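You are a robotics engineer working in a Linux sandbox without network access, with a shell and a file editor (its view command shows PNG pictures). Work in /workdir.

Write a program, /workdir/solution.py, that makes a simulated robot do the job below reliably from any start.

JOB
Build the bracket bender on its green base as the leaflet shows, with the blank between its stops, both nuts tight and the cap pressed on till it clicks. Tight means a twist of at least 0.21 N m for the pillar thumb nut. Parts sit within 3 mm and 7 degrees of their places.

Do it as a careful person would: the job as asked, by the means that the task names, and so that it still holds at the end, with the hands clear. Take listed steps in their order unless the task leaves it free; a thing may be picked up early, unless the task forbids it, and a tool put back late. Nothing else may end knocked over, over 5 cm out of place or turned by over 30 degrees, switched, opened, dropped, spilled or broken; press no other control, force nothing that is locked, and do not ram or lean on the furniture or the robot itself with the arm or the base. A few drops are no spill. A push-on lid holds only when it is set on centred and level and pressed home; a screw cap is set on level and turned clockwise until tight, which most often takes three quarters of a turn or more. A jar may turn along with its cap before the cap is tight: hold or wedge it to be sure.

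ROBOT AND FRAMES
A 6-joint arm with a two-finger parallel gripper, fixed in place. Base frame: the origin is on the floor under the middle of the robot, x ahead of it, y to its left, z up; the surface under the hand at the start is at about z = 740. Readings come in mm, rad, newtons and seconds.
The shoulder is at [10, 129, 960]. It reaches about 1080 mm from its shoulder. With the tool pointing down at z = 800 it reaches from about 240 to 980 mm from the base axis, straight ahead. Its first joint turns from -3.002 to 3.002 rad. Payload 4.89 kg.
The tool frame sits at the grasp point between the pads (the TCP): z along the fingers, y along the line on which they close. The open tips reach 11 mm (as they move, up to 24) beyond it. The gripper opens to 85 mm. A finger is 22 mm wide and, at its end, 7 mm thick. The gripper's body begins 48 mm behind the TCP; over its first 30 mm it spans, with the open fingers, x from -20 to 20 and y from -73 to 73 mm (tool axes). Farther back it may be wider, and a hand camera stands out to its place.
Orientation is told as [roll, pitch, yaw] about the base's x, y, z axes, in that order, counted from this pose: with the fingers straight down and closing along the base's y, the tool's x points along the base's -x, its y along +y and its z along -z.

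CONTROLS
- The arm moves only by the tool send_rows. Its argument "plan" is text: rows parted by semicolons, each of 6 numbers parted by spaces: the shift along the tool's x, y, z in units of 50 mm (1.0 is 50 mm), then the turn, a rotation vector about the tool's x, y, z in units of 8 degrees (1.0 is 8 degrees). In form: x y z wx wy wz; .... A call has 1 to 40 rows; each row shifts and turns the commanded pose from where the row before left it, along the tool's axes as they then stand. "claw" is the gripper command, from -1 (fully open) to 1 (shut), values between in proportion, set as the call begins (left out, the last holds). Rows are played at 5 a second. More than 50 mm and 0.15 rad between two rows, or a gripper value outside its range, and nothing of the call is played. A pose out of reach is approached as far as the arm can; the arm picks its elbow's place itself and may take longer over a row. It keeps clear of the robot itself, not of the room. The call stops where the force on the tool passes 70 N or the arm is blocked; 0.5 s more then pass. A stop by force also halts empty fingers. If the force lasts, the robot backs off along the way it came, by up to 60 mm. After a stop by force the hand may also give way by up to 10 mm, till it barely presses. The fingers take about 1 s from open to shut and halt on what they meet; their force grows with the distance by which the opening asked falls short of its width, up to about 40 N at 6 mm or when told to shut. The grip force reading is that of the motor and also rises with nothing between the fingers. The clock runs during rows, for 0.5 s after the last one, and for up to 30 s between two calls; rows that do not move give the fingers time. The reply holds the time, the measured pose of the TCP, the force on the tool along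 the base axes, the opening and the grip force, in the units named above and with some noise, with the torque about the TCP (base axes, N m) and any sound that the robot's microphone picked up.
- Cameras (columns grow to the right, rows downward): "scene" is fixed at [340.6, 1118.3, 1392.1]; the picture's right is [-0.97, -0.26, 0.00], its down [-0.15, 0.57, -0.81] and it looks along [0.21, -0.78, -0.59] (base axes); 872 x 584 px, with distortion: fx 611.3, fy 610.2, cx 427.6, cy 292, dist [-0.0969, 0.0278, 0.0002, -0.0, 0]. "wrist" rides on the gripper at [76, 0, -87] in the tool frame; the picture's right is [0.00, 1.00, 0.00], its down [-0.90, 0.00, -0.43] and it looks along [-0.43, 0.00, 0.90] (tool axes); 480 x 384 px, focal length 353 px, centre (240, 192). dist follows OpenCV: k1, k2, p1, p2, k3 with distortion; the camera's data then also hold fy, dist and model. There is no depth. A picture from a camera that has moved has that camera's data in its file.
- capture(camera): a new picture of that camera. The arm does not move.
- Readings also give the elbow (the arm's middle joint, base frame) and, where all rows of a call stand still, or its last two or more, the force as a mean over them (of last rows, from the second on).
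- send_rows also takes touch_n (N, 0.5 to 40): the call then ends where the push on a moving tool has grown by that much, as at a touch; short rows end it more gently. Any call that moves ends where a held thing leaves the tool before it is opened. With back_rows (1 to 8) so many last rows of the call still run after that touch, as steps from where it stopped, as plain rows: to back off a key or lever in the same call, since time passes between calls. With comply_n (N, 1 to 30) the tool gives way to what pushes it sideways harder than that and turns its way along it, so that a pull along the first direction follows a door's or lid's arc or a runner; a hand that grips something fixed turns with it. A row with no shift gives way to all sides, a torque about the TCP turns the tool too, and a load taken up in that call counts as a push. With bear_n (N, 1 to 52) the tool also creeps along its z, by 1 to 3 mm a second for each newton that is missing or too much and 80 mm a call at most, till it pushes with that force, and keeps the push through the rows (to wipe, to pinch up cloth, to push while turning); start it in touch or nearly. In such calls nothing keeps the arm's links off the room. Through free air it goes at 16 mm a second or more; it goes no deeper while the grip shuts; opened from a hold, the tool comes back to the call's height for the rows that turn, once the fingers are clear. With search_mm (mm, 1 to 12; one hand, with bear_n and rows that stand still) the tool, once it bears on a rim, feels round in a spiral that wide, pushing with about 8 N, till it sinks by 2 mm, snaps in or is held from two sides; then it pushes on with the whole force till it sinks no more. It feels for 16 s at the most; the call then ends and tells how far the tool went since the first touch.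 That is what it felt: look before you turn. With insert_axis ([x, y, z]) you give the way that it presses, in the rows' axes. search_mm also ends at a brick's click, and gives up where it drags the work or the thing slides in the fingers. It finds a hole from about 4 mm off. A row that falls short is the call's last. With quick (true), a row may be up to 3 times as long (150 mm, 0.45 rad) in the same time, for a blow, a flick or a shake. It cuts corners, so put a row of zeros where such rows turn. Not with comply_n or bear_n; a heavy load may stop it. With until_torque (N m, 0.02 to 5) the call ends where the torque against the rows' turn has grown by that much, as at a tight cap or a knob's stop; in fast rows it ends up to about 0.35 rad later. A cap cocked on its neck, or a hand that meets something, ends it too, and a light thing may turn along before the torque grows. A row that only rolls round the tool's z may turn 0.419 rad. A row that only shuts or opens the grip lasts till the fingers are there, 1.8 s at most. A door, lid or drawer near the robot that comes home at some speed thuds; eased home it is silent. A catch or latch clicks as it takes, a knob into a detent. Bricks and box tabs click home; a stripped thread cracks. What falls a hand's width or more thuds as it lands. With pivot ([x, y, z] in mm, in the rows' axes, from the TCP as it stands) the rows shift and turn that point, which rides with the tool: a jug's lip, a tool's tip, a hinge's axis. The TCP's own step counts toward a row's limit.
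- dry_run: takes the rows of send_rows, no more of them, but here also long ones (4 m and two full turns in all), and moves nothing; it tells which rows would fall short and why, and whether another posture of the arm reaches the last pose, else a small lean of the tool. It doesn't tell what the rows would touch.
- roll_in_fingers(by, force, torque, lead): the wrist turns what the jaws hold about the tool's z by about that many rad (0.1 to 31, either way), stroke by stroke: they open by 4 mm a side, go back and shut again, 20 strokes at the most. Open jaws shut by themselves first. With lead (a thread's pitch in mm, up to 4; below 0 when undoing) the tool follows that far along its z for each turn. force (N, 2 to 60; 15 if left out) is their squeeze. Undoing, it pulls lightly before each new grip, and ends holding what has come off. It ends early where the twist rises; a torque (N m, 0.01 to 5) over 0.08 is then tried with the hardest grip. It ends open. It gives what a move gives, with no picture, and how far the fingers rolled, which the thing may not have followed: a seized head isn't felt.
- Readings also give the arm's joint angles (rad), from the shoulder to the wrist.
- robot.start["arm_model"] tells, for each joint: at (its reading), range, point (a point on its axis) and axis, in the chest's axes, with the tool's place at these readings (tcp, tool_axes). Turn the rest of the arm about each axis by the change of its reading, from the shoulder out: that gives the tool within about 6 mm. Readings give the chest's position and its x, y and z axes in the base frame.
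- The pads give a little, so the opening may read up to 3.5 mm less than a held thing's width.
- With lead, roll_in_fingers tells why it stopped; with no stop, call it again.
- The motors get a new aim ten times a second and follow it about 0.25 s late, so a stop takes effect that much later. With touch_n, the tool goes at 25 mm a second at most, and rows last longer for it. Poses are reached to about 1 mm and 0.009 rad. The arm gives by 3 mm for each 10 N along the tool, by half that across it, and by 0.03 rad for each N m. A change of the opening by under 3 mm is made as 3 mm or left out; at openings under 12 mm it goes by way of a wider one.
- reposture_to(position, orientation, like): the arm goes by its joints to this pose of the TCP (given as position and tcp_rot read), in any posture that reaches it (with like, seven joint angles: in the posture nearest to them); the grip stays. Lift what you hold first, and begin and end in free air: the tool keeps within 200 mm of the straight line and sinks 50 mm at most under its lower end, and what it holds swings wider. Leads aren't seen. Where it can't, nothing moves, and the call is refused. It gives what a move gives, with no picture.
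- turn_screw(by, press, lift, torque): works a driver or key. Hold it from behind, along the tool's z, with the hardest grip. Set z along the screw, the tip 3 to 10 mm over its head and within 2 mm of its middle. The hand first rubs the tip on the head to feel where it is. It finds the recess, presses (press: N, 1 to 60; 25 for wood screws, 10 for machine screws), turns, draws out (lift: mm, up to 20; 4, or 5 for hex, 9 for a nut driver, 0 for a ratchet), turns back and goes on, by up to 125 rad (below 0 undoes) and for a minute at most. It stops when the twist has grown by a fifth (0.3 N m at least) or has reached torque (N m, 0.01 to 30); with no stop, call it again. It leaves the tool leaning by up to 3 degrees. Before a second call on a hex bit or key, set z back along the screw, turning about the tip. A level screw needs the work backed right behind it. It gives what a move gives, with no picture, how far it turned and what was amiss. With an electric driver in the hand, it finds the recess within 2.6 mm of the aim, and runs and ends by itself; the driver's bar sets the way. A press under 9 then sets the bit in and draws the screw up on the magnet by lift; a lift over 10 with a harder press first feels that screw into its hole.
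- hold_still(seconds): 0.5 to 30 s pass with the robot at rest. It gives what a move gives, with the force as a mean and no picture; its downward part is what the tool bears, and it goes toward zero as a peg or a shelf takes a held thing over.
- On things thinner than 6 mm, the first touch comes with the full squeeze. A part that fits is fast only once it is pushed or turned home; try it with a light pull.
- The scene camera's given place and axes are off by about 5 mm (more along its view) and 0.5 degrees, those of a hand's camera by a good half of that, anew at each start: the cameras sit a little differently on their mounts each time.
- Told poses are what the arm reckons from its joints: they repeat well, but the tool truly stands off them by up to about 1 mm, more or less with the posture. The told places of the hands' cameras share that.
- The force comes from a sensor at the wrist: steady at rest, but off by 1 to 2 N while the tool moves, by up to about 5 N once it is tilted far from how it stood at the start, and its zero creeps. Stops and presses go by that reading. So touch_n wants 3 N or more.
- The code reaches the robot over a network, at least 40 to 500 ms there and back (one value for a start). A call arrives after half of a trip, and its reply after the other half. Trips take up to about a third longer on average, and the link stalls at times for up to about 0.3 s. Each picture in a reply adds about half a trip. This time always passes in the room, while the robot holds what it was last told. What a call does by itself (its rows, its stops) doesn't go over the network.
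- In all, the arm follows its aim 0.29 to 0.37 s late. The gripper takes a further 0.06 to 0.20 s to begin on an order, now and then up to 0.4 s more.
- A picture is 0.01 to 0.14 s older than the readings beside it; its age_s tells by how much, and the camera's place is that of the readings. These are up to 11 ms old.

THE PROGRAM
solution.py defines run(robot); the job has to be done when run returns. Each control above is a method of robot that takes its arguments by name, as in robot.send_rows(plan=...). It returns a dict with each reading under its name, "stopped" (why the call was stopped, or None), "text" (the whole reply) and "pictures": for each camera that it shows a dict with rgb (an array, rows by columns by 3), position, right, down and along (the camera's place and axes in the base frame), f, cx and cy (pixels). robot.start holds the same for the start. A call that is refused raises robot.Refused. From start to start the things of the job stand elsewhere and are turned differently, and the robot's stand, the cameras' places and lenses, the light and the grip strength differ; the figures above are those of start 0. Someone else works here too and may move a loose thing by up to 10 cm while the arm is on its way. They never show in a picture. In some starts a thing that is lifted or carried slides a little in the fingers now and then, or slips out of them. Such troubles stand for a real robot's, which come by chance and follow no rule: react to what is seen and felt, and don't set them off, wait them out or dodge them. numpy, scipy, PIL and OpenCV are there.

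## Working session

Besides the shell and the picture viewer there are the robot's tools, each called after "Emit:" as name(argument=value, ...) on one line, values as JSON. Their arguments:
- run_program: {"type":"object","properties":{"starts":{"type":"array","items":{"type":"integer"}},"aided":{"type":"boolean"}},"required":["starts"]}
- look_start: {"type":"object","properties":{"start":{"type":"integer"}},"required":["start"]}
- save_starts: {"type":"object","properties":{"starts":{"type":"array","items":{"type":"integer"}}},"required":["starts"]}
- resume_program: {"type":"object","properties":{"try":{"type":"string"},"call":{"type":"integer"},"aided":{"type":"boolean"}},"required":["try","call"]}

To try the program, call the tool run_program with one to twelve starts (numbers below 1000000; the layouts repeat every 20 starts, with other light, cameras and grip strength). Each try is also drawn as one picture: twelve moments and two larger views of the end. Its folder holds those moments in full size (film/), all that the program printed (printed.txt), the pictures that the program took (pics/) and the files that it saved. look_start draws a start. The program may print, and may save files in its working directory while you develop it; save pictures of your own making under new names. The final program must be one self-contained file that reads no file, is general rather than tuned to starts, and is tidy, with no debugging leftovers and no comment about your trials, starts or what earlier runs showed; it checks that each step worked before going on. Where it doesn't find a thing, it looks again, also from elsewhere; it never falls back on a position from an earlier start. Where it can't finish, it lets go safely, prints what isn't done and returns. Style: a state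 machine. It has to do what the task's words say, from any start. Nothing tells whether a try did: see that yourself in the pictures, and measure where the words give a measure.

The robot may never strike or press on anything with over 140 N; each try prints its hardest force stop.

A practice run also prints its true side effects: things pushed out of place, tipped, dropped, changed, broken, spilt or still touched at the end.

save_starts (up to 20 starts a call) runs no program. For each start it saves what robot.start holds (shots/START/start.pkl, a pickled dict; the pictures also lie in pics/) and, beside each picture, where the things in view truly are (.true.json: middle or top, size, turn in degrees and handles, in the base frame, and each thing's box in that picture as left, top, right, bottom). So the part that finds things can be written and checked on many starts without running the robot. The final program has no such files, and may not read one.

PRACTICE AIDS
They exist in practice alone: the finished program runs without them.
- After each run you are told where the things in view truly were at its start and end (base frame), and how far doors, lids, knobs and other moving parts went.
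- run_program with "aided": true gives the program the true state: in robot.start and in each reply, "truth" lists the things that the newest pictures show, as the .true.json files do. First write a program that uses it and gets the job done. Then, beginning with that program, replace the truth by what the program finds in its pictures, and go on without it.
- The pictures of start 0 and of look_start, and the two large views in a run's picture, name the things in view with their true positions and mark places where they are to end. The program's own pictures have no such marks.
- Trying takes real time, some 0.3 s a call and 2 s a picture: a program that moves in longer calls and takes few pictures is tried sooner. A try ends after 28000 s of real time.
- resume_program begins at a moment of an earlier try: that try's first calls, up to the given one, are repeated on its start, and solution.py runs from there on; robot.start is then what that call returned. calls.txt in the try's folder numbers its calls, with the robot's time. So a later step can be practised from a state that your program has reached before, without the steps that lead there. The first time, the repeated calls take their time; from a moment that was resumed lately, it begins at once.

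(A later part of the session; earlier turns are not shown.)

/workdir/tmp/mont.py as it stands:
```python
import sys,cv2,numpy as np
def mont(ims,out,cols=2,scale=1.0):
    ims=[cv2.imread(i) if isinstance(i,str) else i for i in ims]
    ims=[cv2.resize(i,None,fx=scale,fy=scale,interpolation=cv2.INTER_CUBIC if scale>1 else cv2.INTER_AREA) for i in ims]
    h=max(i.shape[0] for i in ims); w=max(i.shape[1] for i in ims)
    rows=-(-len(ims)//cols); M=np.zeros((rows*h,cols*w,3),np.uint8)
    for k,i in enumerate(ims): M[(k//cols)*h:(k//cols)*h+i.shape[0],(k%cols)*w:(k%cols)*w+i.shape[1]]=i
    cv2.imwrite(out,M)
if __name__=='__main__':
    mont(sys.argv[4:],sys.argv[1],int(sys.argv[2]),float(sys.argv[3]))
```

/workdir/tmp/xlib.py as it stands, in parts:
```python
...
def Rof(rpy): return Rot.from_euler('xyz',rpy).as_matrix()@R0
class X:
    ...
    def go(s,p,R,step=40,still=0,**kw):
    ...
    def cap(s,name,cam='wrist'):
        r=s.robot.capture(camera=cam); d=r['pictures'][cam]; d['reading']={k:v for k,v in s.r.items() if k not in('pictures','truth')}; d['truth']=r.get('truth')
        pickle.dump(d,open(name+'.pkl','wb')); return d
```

View /workdir/tmp/a.png

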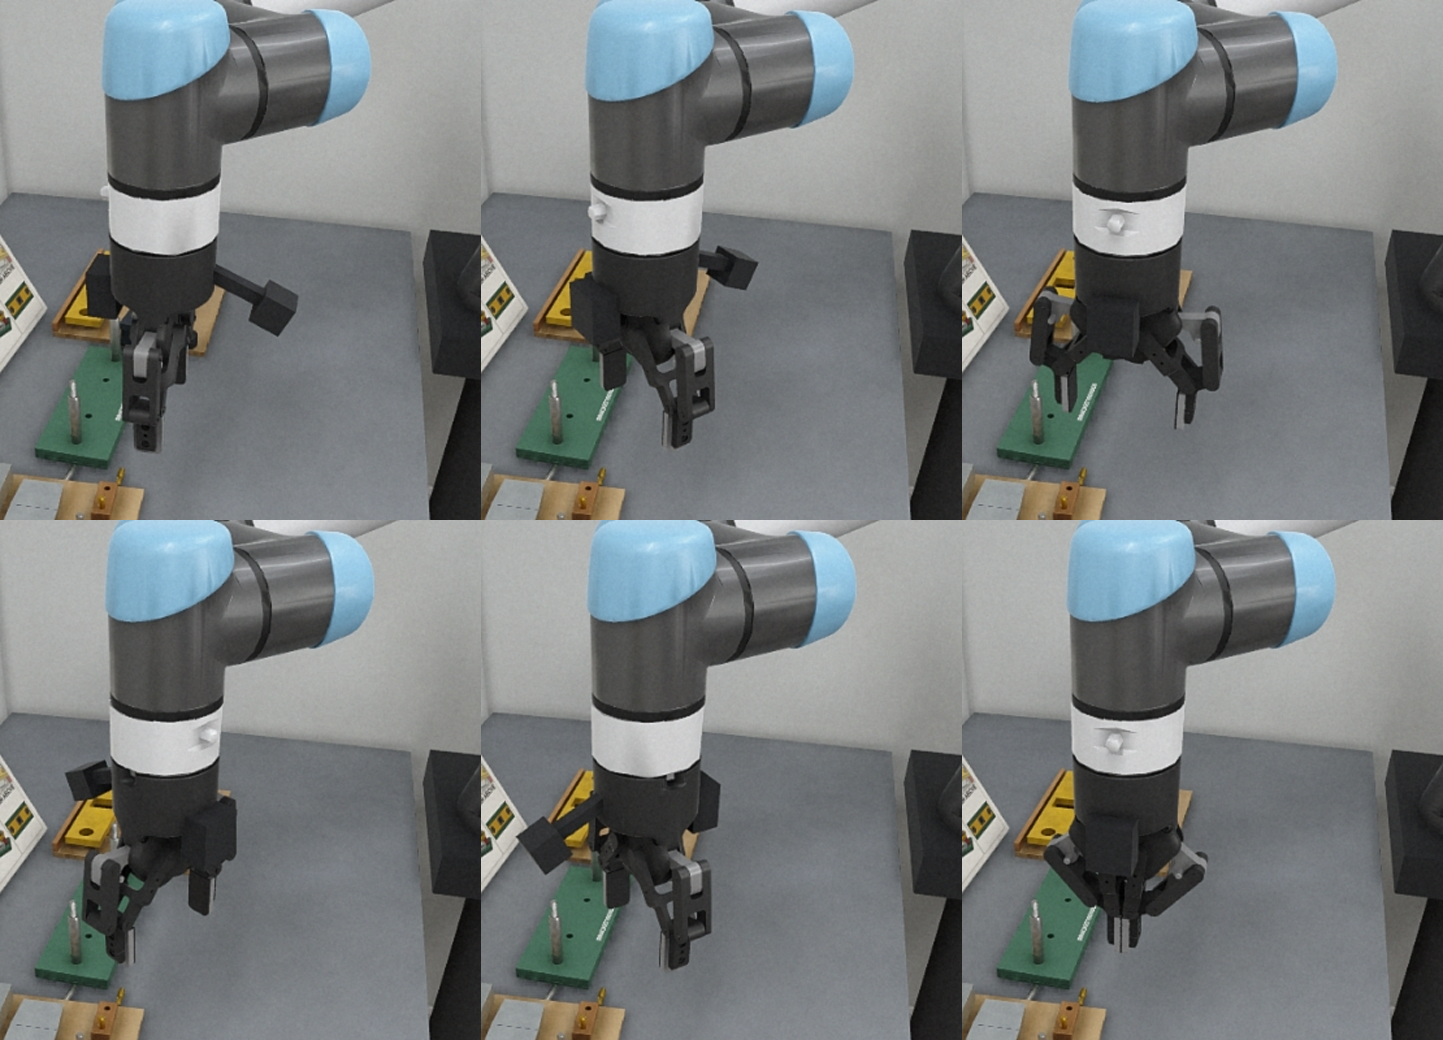

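View /workdir/tmp/b.png

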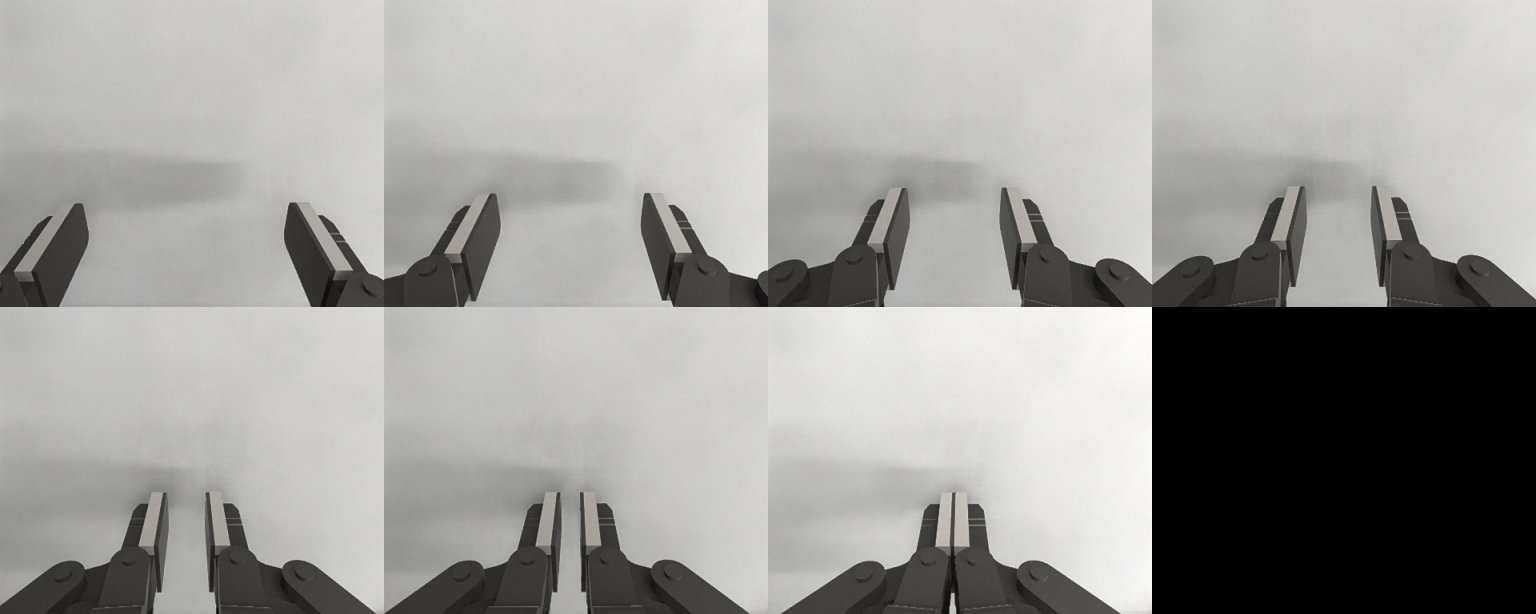

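```bash
cd /workdir
python3 - <<'E'
import pickle,numpy as np,glob
from scipy.spatial.transform import Rotation as Rot
R0=np.diag([-1.,1,-1])
for f in sorted(glob.glob('runs/005_start0/claw*.pkl')):
    d=pickle.load(open(f,'rb')); r=d['reading']
    C=np.array([d['right'],d['down'],d['along']]).T
    R=Rot.from_euler('xyz',r['tcp_rot']).as_matrix()@R0
    print(np.round(R.T@(d['position']-r['position']),2),np.round((R.T@C).T.ravel(),4))
E
cat tmp/xlib.py > solution.py; cat >> solution.py <<'E'
def Rz(a): return Rot.from_euler('z',a).as_matrix()
def run(robot):
    t0=time.time()
    x=X(robot); Z=[0]*6
    T={t['name']:t for t in robot.start['truth']}
    base=np.array(T['bender base']['centre']); die=T['channel die']; pl=T['punch plate']
    def yawof(t):
        a=np.radians(t['yaw']+90); return (a+np.pi/2)%np.pi-np.pi/2
    al=yawof(die); ar=yawof(pl)
    def view(name,p,yaw,pitch=0,rmax=880):
        p=np.array(p,float); r=np.hypot(p[0],p[1])
        if r>rmax: p[:2]*=rmax/r
        x.go(p,Rof([0,pitch,yaw]),still=1); x.cap(name)
    p=np.array(x.r['position']); x.go([p[0],p[1],1000],Rof([0,0,0]))
    a0=(al+ar)/2
    for i,dy in enumerate([0,1.2,-1.2]):
        view('cal%d'%i,list(base[:2]-Rz(a0)[:2,0]*25)+[900],a0+dy)
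    x.go(x.r['position'],Rof([0,0,a0]),claw=0.5,still=3); x.cap('cal3')
    x.go(x.r['position'],Rof([0,0,a0]),claw=-1,still=3)
    cl=np.array(die['centre'])+Rz(al)@[-66,49,0]; cr=np.array(pl['centre'])+Rz(ar)@[-70,0,0]
    for nm,c,a in (('L',cl,al),('R',cr,ar)):
        for i,(u,v) in enumerate([(-110,-75),(30,-75),(30,75),(-110,75)] ):
            q=c+Rz(a)@[u,v,0]; view(nm+'%d'%i,[q[0],q[1],930],a)
        for i,(u,v) in enumerate([(-60,-55),(45,-55),(45,60),(-60,60)] ):
            q=c+Rz(a)@[u,v,0]; view(nm+'c%d'%i,[q[0],q[1],850],a,rmax=920)
        p=x.r['position']; x.go([p[0]*.95,p[1]*.95,950],Rof([0,0,a]))
    x.cap('scene','scene')
    print('wall',t0,time.time()-t0)
E
```

```text
[ 75.5    0.37 -86.8 ] [-5.000e-04  1.000e+00  1.700e-03 -9.019e-01  4.000e-04 -4.319e-01
 -4.319e-01 -1.700e-03  9.019e-01]
[ 75.6    0.57 -86.6 ] [-6.000e-04  1.000e+00  1.700e-03 -9.019e-01  3.000e-04 -4.319e-01
 -4.319e-01 -1.800e-03  9.019e-01]
[ 75.5    0.17 -86.8 ] [-3.000e-04  1.000e+00  1.800e-03 -9.020e-01  5.000e-04 -4.317e-01
 -4.317e-01 -1.800e-03  9.020e-01]
[ 75.6    0.37 -86.7 ] [-4.000e-04  1.000e+00  1.700e-03 -9.020e-01  5.000e-04 -4.317e-01
 -4.317e-01 -1.800e-03  9.020e-01]
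[ 75.45   0.39 -87.21] [-3.000e-04  1.000e+00  1.000e-03 -9.027e-01  2.000e-04 -4.302e-01
 -4.303e-01 -1.100e-03  9.027e-01]
[ 75.5    0.37 -86.8 ] [-6.000e-04  1.000e+00  1.500e-03 -9.020e-01  1.000e-04 -4.317e-01
 -4.317e-01 -1.500e-03  9.020e-01]
[ 75.8    0.17 -86.3 ] [-6.000e-04  1.000e+00  1.500e-03 -9.020e-01  1.000e-04 -4.317e-01
 -4.317e-01 -1.500e-03  9.020e-01]
```

Emit:
run_program(starts=[20,21,26,36], aided=true)

```text
start 20: the program ran to its end; ended at 52 s after 45 calls; force stops 0; side effects: none; picture: runs/006_start20/film.png
truly, at the start (base frame, mm): bender base middle [600.0, 325.0, 794.0], turned -90.0 degrees; channel die middle [677.0, 559.0, 761.0], turned -85.0 degrees; scribed bracket blank middle [609.0, 554.0, 762.0], turned -85.0 degrees; punch plate middle [672.0, 50.0, 763.0], turned -90.0 degrees; forming punch middle [586.0, 173.0, 776.0], turned 83.0 degrees; steel dowel middle [552.0, 552.0, 764.0], turned -123.0 degrees; blank stop middle [537.0, 520.0, 763.0], turned -85.0 degrees; spring seat middle [537.0, 694.0, 759.0], turned -85.0 degrees; urethane spring middle [615.0, 721.0, 771.0], turned 69.0 degrees; guide bush middle [541.0, 88.0, 759.0], turned -72.0 degrees; pillar washer middle [526.0, 8.0, 759.0], turned -90.0 degrees; steel dowel middle [595.0, 460.0, 744.0], turned 173.0 degrees; blank stop middle [536.0, 450.0, 744.0], turned 93.0 degrees; spring seat middle [541.0, 642.0, 759.0], turned -85.0 degrees; urethane spring middle [688.0, 689.0, 771.0], turned 42.0 degrees; guide bush middle [598.0, 64.0, 759.0], turned -90.0 degrees
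truly, at the end (base frame, mm): bender base middle [600.0, 325.0, 794.0], turned -90.0 degrees; channel die middle [677.0, 559.0, 761.0], turned -85.0 degrees; scribed bracket blank middle [609.0, 554.0, 762.0], turned -85.0 degrees; punch plate middle [672.0, 50.0, 763.0], turned -90.0 degrees; forming punch middle [586.0, 173.0, 776.0], turned 83.0 degrees; steel dowel middle [552.0, 552.0, 764.0], turned -123.0 degrees; blank stop middle [537.0, 520.0, 763.0], turned -85.0 degrees; spring seat middle [537.0, 694.0, 759.0], turned -85.0 degrees; urethane spring middle [615.0, 721.0, 771.0], turned 69.0 degrees; guide bush middle [541.0, 88.0, 759.0], turned -72.0 degrees; pillar washer middle [526.0, 8.0, 759.0], turned -90.0 degrees; steel dowel middle [595.0, 460.0, 744.0], turned 173.0 degrees; blank stop middle [536.0, 450.0, 744.0], turned 93.0 degrees; spring seat middle [541.0, 642.0, 759.0], turned -85.0 degrees; urethane spring middle [688.0, 689.0, 771.0], turned 42.0 degrees; guide bush middle [598.0, 64.0, 759.0], turned -90.0 degrees
wall 1798314612.873248 50.59502077102661

start 21: the program ran to its end; ended at 56 s after 45 calls; force stops 0; side effects: none; picture: runs/006_start21/film.png
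truly, at the start (base frame, mm): bender base middle [650.0, -175.0, 794.0], turned -90.0 degrees; channel die middle [742.0, 51.0, 761.0], turned -91.0 degrees; scribed bracket blank middle [674.0, 53.0, 762.0], turned -91.0 degrees; punch plate middle [722.0, -441.0, 763.0], turned -91.0 degrees; forming punch middle [650.0, -354.0, 776.0], turned -91.0 degrees; steel dowel middle [714.0, 221.0, 764.0], turned 148.0 degrees; blank stop middle [599.0, 26.0, 763.0], turned -91.0 degrees; spring seat middle [618.0, 200.0, 759.0], turned -91.0 degrees; urethane spring middle [687.0, 185.0, 771.0], turned -91.0 degrees; guide bush middle [517.0, -567.0, 752.0], turned -45.0 degrees; pillar washer middle [576.0, -480.0, 759.0], turned -91.0 degrees; steel dowel middle [619.0, 81.0, 764.0], turned -117.0 degrees; blank stop middle [598.0, -4.0, 763.0], turned -91.0 degrees; spring seat middle [616.0, 148.0, 759.0], turned -91.0 degrees; urethane spring middle [772.0, 198.0, 771.0], turned -148.0 degrees; guide bush middle [649.0, -425.0, 759.0], turned -91.0 degrees
truly, at the end (base frame, mm): bender base middle [650.0, -175.0, 794.0], turned -90.0 degrees; channel die middle [742.0, 51.0, 761.0], turned -91.0 degrees; scribed bracket blank middle [674.0, 53.0, 762.0], turned -91.0 degrees; punch plate middle [722.0, -441.0, 763.0], turned -91.0 degrees; forming punch middle [650.0, -354.0, 776.0], turned -91.0 degrees; steel dowel middle [714.0, 221.0, 764.0], turned 148.0 degrees; blank stop middle [599.0, 26.0, 763.0], turned -91.0 degrees; spring seat middle [618.0, 200.0, 759.0], turned -91.0 degrees; urethane spring middle [687.0, 185.0, 771.0], turned -91.0 degrees; guide bush middle [517.0, -567.0, 752.0], turned -45.0 degrees; pillar washer middle [576.0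, -480.0, 759.0], turned -91.0 degrees; steel dowel middle [619.0, 81.0, 764.0], turned -117.0 degrees; blank stop middle [598.0, -4.0, 763.0], turned -91.0 degrees; spring seat middle [616.0, 148.0, 759.0], turned -91.0 degrees; urethane spring middle [772.0, 198.0, 771.0], turned -148.0 degrees; guide bush middle [649.0, -425.0, 759.0], turned -91.0 degrees
wall 1798314613.6007392 52.578463077545166

start 26: the program ran to its end; ended at 53 s after 45 calls; force stops 0; side effects: none; picture: runs/006_start26/film.png
truly, at the start (base frame, mm): bender base middle [595.0, 241.0, 794.0], turned 48.0 degrees; channel die middle [674.0, 452.0, 761.0], turned -93.0 degrees; scribed bracket blank middle [606.0, 455.0, 762.0], turned -93.0 degrees; punch plate middle [672.0, -50.0, 763.0], turned -90.0 degrees; forming punch middle [585.0, 122.0, 765.0], turned -179.0 degrees; steel dowel middle [584.0, 572.0, 764.0], turned 19.0 degrees; blank stop middle [530.0, 431.0, 763.0], turned -93.0 degrees; spring seat middle [553.0, 604.0, 759.0], turned -93.0 degrees; urethane spring middle [686.0, 657.0, 755.0], turned -8.0 degrees; guide bush middle [526.0, -36.0, 759.0], turned -90.0 degrees; pillar washer middle [526.0, -92.0, 759.0], turned -90.0 degrees; steel dowel middle [500.0, 601.0, 764.0], turned 144.0 degrees; blank stop middle [529.0, 401.0, 763.0], turned -93.0 degrees; spring seat middle [550.0, 552.0, 759.0], turned -93.0 degrees; urethane spring middle [682.0, 585.0, 771.0], turned -93.0 degrees; guide bush middle [598.0, -36.0, 759.0], turned -90.0 degrees
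truly, at the end (base frame, mm): bender base middle [595.0, 241.0, 794.0], turned 48.0 degrees; channel die middle [674.0, 452.0, 761.0], turned -93.0 degrees; scribed bracket blank middle [606.0, 455.0, 762.0], turned -93.0 degrees; punch plate middle [672.0, -50.0, 763.0], turned -90.0 degrees; forming punch middle [585.0, 122.0, 765.0], turned -179.0 degrees; steel dowel middle [584.0, 572.0, 764.0], turned 19.0 degrees; blank stop middle [530.0, 431.0, 763.0], turned -93.0 degrees; spring seat middle [553.0, 604.0, 759.0], turned -93.0 degrees; urethane spring middle [686.0, 657.0, 755.0], turned -8.0 degrees; guide bush middle [526.0, -36.0, 759.0], turned -90.0 degrees; pillar washer middle [526.0, -92.0, 759.0], turned -90.0 degrees; steel dowel middle [500.0, 601.0, 764.0], turned 144.0 degrees; blank stop middle [529.0, 401.0, 763.0], turned -93.0 degrees; spring seat middle [550.0, 552.0, 759.0], turned -93.0 degrees; urethane spring middle [682.0, 585.0, 771.0], turned -93.0 degrees; guide bush middle [598.0, -36.0, 759.0], turned -90.0 degrees
wall 1798314614.1744323 50.16362929344177

start 36: the program ran to its end; ended at 54 s after 45 calls; force stops 0; side effects: none; picture: runs/006_start36/film.png
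truly, at the start (base frame, mm): bender base middle [600.0, 375.0, 794.0], turned -90.0 degrees; channel die middle [666.0, 602.0, 761.0], turned -90.0 degrees; scribed bracket blank middle [598.0, 602.0, 762.0], turned -90.0 degrees; punch plate middle [672.0, 100.0, 763.0], turned -90.0 degrees; forming punch middle [598.0, 185.0, 776.0], turned -90.0 degrees; steel dowel middle [561.0, 518.0, 755.0], turned -85.0 degrees; blank stop middle [524.0, 574.0, 763.0], turned -90.0 degrees; spring seat middle [538.0, 748.0, 759.0], turned -90.0 degrees; urethane spring middle [689.0, 816.0, 754.0], turned 179.0 degrees; guide bush middle [467.0, 4.0, 753.0], turned -32.0 degrees; pillar washer middle [526.0, 58.0, 759.0], turned -90.0 degrees; steel dowel middle [618.0, 676.0, 764.0], turned 175.0 degrees; blank stop middle [553.0, 534.0, 753.0], turned -170.0 degrees; spring seat middle [538.0, 696.0, 759.0], turned -90.0 degrees; urethane spring middle [660.0, 705.0, 771.0], turned 119.0 degrees; guide bush middle [598.0, 114.0, 759.0], turned -90.0 degrees
truly, at the end (base frame, mm): bender base middle [600.0, 375.0, 794.0], turned -90.0 degrees; channel die middle [666.0, 602.0, 761.0], turned -90.0 degrees; scribed bracket blank middle [598.0, 602.0, 762.0], turned -90.0 degrees; punch plate middle [672.0, 100.0, 763.0], turned -90.0 degrees; forming punch middle [598.0, 185.0, 776.0], turned -90.0 degrees; steel dowel middle [561.0, 518.0, 755.0], turned -85.0 degrees; blank stop middle [524.0, 574.0, 763.0], turned -90.0 degrees; spring seat middle [538.0, 748.0, 759.0], turned -90.0 degrees; urethane spring middle [689.0, 816.0, 754.0], turned 179.0 degrees; guide bush middle [467.0, 4.0, 753.0], turned -32.0 degrees; pillar washer middle [526.0, 58.0, 759.0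], turned -90.0 degrees; steel dowel middle [618.0, 676.0, 764.0], turned 175.0 degrees; blank stop middle [553.0, 534.0, 753.0], turned -170.0 degrees; spring seat middle [538.0, 696.0, 759.0], turned -90.0 degrees; urethane spring middle [660.0, 705.0, 771.0], turned 119.0 degrees; guide bush middle [598.0, 114.0, 759.0], turned -90.0 degrees
wall 1798314614.0807085 50.909592151641846
```

```bash
cd /workdir
cp solution.py tmp/collect.py
python3 - <<'E'
import sys; sys.path.insert(0,'tmp')
from mont import *
import pickle
L=lambda s,n: pickle.load(open(f'runs/006_start{s}/{n}.pkl','rb'))['rgb'][:,:,::-1]
mont([L(21,'cal1'),L(21,'L0'),L(21,'Lc2'),L(21,'R0'),L(26,'cal2'),L(26,'L3'),L(26,'Lc3'),L(26,'R2'),L(36,'Lc0'),L(36,'L2'),L(36,'R0'),L(36,'Rc3')],'tmp/a.png',4,1)
E
```

```text
(no output)
```

View /workdir/tmp/a.png

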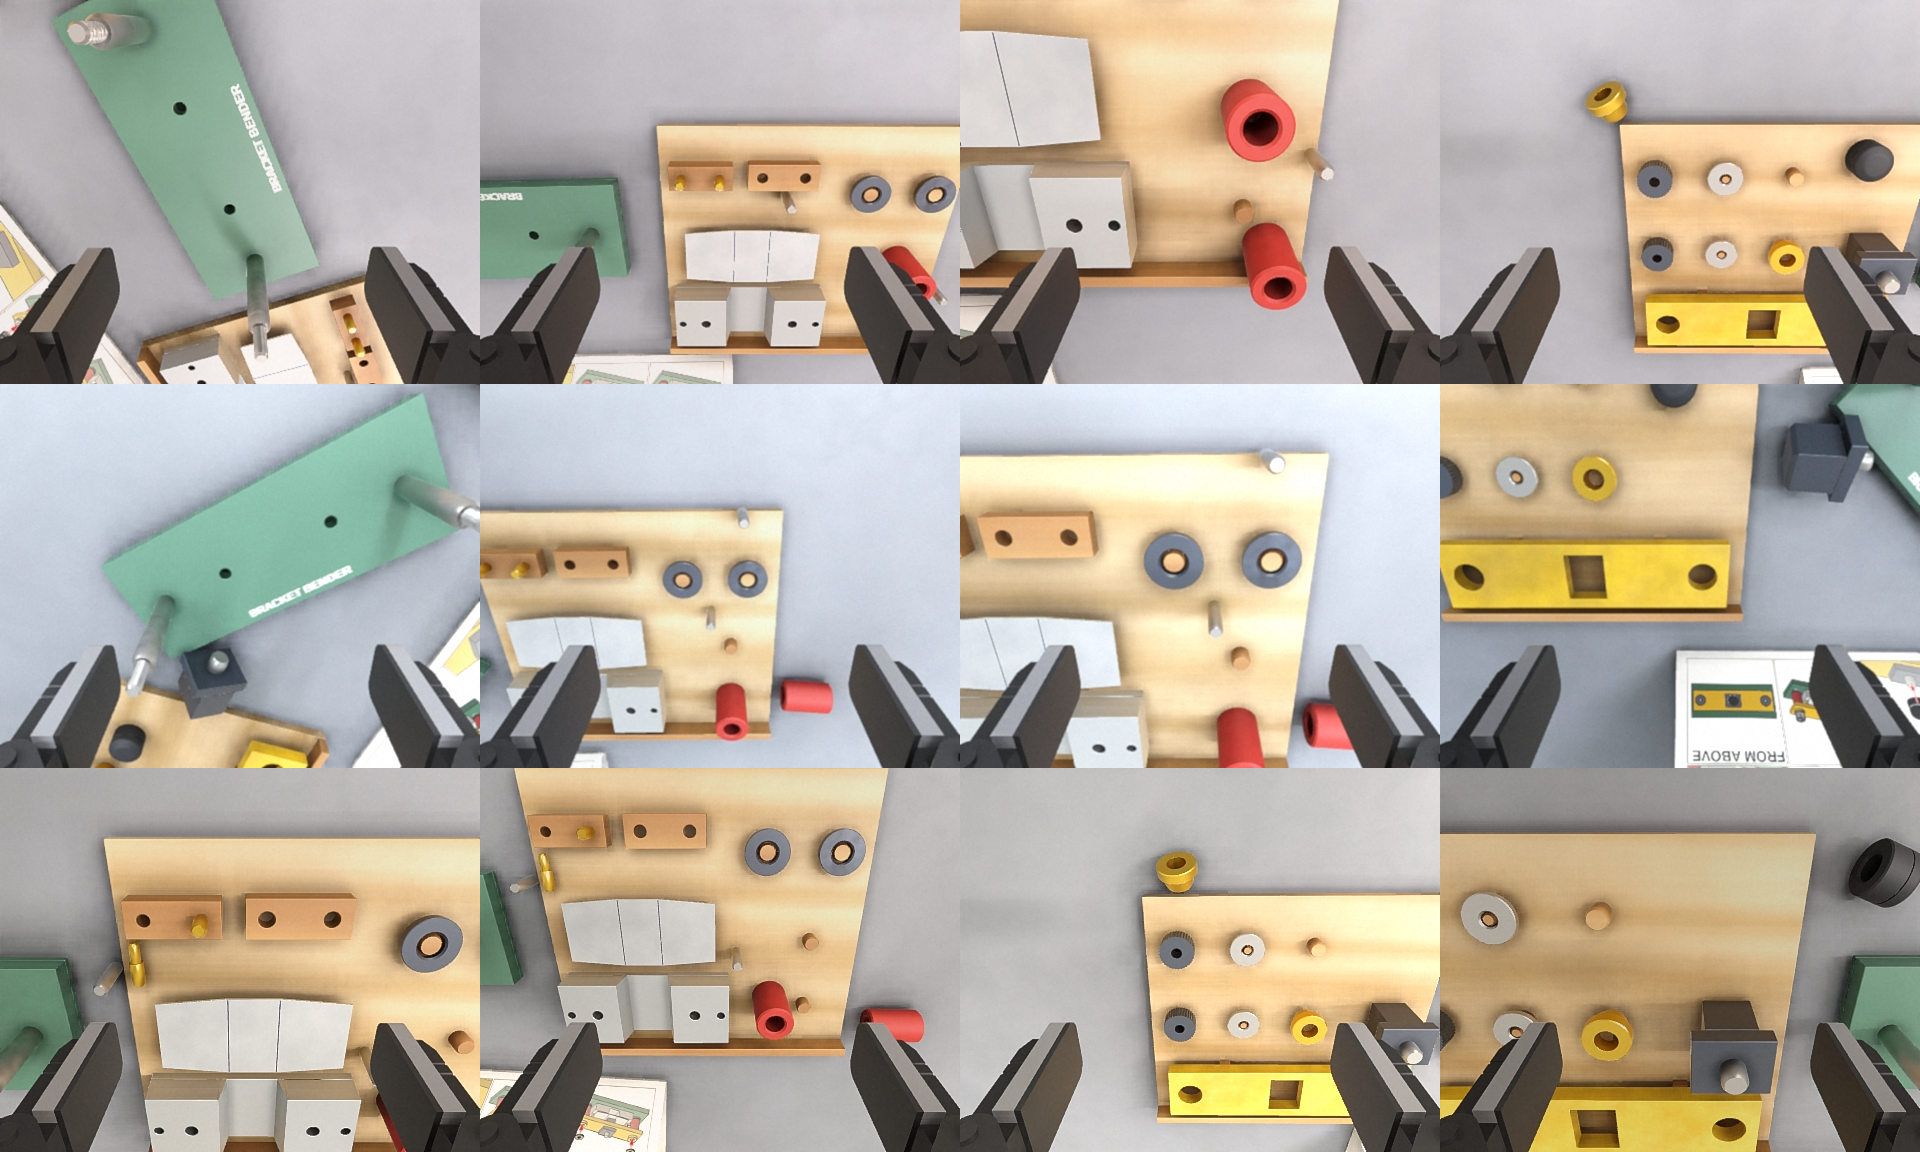

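```bash
cd /workdir; cat tmp/xlib.py > solution.py; cat >> solution.py <<'E'
def Rz(a): return Rot.from_euler('z',a).as_matrix()
def run(robot):
    x=X(robot)
    def view(name,p,yaw,pitch=0):
        x.go(p,Rz(yaw)@Rof([0,pitch,0]),still=1); x.cap(name)
    for i,dy in enumerate([0,1.2,-1.2,0.6,-0.6]):
        view('cal%d'%i,[575,325,900],dy)
    x.go([575,325,900],Rof([0,0,0]),claw=0.5,still=3); x.cap('cal5')
    x.go([480,325,900],Rof([0,0,0]),claw=-1,still=3)
    view('s0',[500,325,860],0,-0.8); view('s1',[545,413,835],0,-0.8); view('s2',[545,413,800],0,-0.8);view('s3',[545,237,835],0,-0.8)
    view('s4',[520,170,800],0,-0.8); view('s5',[470,60,800],0,-0.8); view('s6',[470,-10,800],0,-0.8)
    view('s7',[470,150,800],0,-0.8);view('s8',[470,470,800],0,-0.8);view('s9',[470,540,800],0,-0.8);view('s10',[470,660,800],0,-0.8)
    view('s11',[570,556,820],0,-0.7)
    x.go([560,556,850],Rof([0,0,0]))
    for i,p in enumerate([(525,450,795),(530,535,805),(530,668,795),(600,555,805),(665,560,810),(610,715,830),(590,650,830)]):
        q=x.r['position']; x.go([q[0],q[1],835],Rof([0,0,0])); x.go([p[0],p[1],835],Rof([0,0,0])); view('t%d'%i,p,0)
    x.go([560,500,950],Rof([0,0,0])); x.go([560,100,950],Rof([0,0,0]))
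    for i,p in enumerate([(570,150,835),(515,160,800),(520,75,800),(520,-20,800),(590,40,800),(660,50,805),(660,130,825),(660,-40,805)]):
        q=x.r['position']; x.go([q[0],q[1],840],Rof([0,0,0])); x.go([p[0],p[1],840],Rof([0,0,0])); view('u%d'%i,p,0)
E
mkdir -p src; cat > src/geo.py <<'E'
E
```

```text
(no output)
```

Emit:
run_program(starts=[0], aided=true)

```text
start 0: the program ran to its end; ended at 119 s after 100 calls; force stops 0; side effects: none; picture: runs/007_start0/film.png
truly, at the start (base frame, mm): bender base middle [600.0, 325.0, 794.0], turned -90.0 degrees; channel die middle [677.0, 559.0, 761.0], turned -85.0 degrees; scribed bracket blank middle [609.0, 554.0, 762.0], turned -85.0 degrees; punch plate middle [672.0, 50.0, 763.0], turned -90.0 degrees; forming punch middle [586.0, 173.0, 776.0], turned 83.0 degrees; steel dowel middle [552.0, 552.0, 764.0], turned -123.0 degrees; blank stop middle [537.0, 520.0, 763.0], turned -85.0 degrees; spring seat middle [537.0, 694.0, 759.0], turned -85.0 degrees; urethane spring middle [615.0, 721.0, 771.0], turned 69.0 degrees; guide bush middle [541.0, 88.0, 759.0], turned -72.0 degrees; pillar washer middle [526.0, 8.0, 759.0], turned -90.0 degrees; steel dowel middle [595.0, 460.0, 744.0], turned 173.0 degrees; blank stop middle [536.0, 450.0, 744.0], turned 93.0 degrees; spring seat middle [541.0, 642.0, 759.0], turned -85.0 degrees; urethane spring middle [688.0, 689.0, 771.0], turned 42.0 degrees; guide bush middle [598.0, 64.0, 759.0], turned -90.0 degrees
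truly, at the end (base frame, mm): bender base middle [600.0, 325.0, 794.0], turned -90.0 degrees; channel die middle [677.0, 559.0, 761.0], turned -85.0 degrees; scribed bracket blank middle [609.0, 554.0, 762.0], turned -85.0 degrees; punch plate middle [672.0, 50.0, 763.0], turned -90.0 degrees; forming punch middle [586.0, 173.0, 776.0], turned 83.0 degrees; steel dowel middle [552.0, 552.0, 764.0], turned -123.0 degrees; blank stop middle [537.0, 520.0, 763.0], turned -85.0 degrees; spring seat middle [537.0, 694.0, 759.0], turned -85.0 degrees; urethane spring middle [615.0, 721.0, 771.0], turned 69.0 degrees; guide bush middle [541.0, 88.0, 759.0], turned -72.0 degrees; pillar washer middle [526.0, 8.0, 759.0], turned -90.0 degrees; steel dowel middle [595.0, 460.0, 744.0], turned 173.0 degrees; blank stop middle [536.0, 450.0, 744.0], turned 93.0 degrees; spring seat middle [541.0, 642.0, 759.0], turned -85.0 degrees; urethane spring middle [688.0, 689.0, 771.0], turned 42.0 degrees; guide bush middle [598.0, 64.0, 759.0], turned -90.0 degrees
```

```bash
cd /workdir; python3 - <<'E'
import sys; sys.path.insert(0,'tmp')
from mont import *
import pickle
L=lambda n: pickle.load(open(f'runs/007_start0/{n}.pkl','rb'))['rgb'][::-1,::-1,::-1]
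mont([L('s%d'%i) for i in range(12)],'tmp/a.png',4,1)
E
```

```text
(no output)
```

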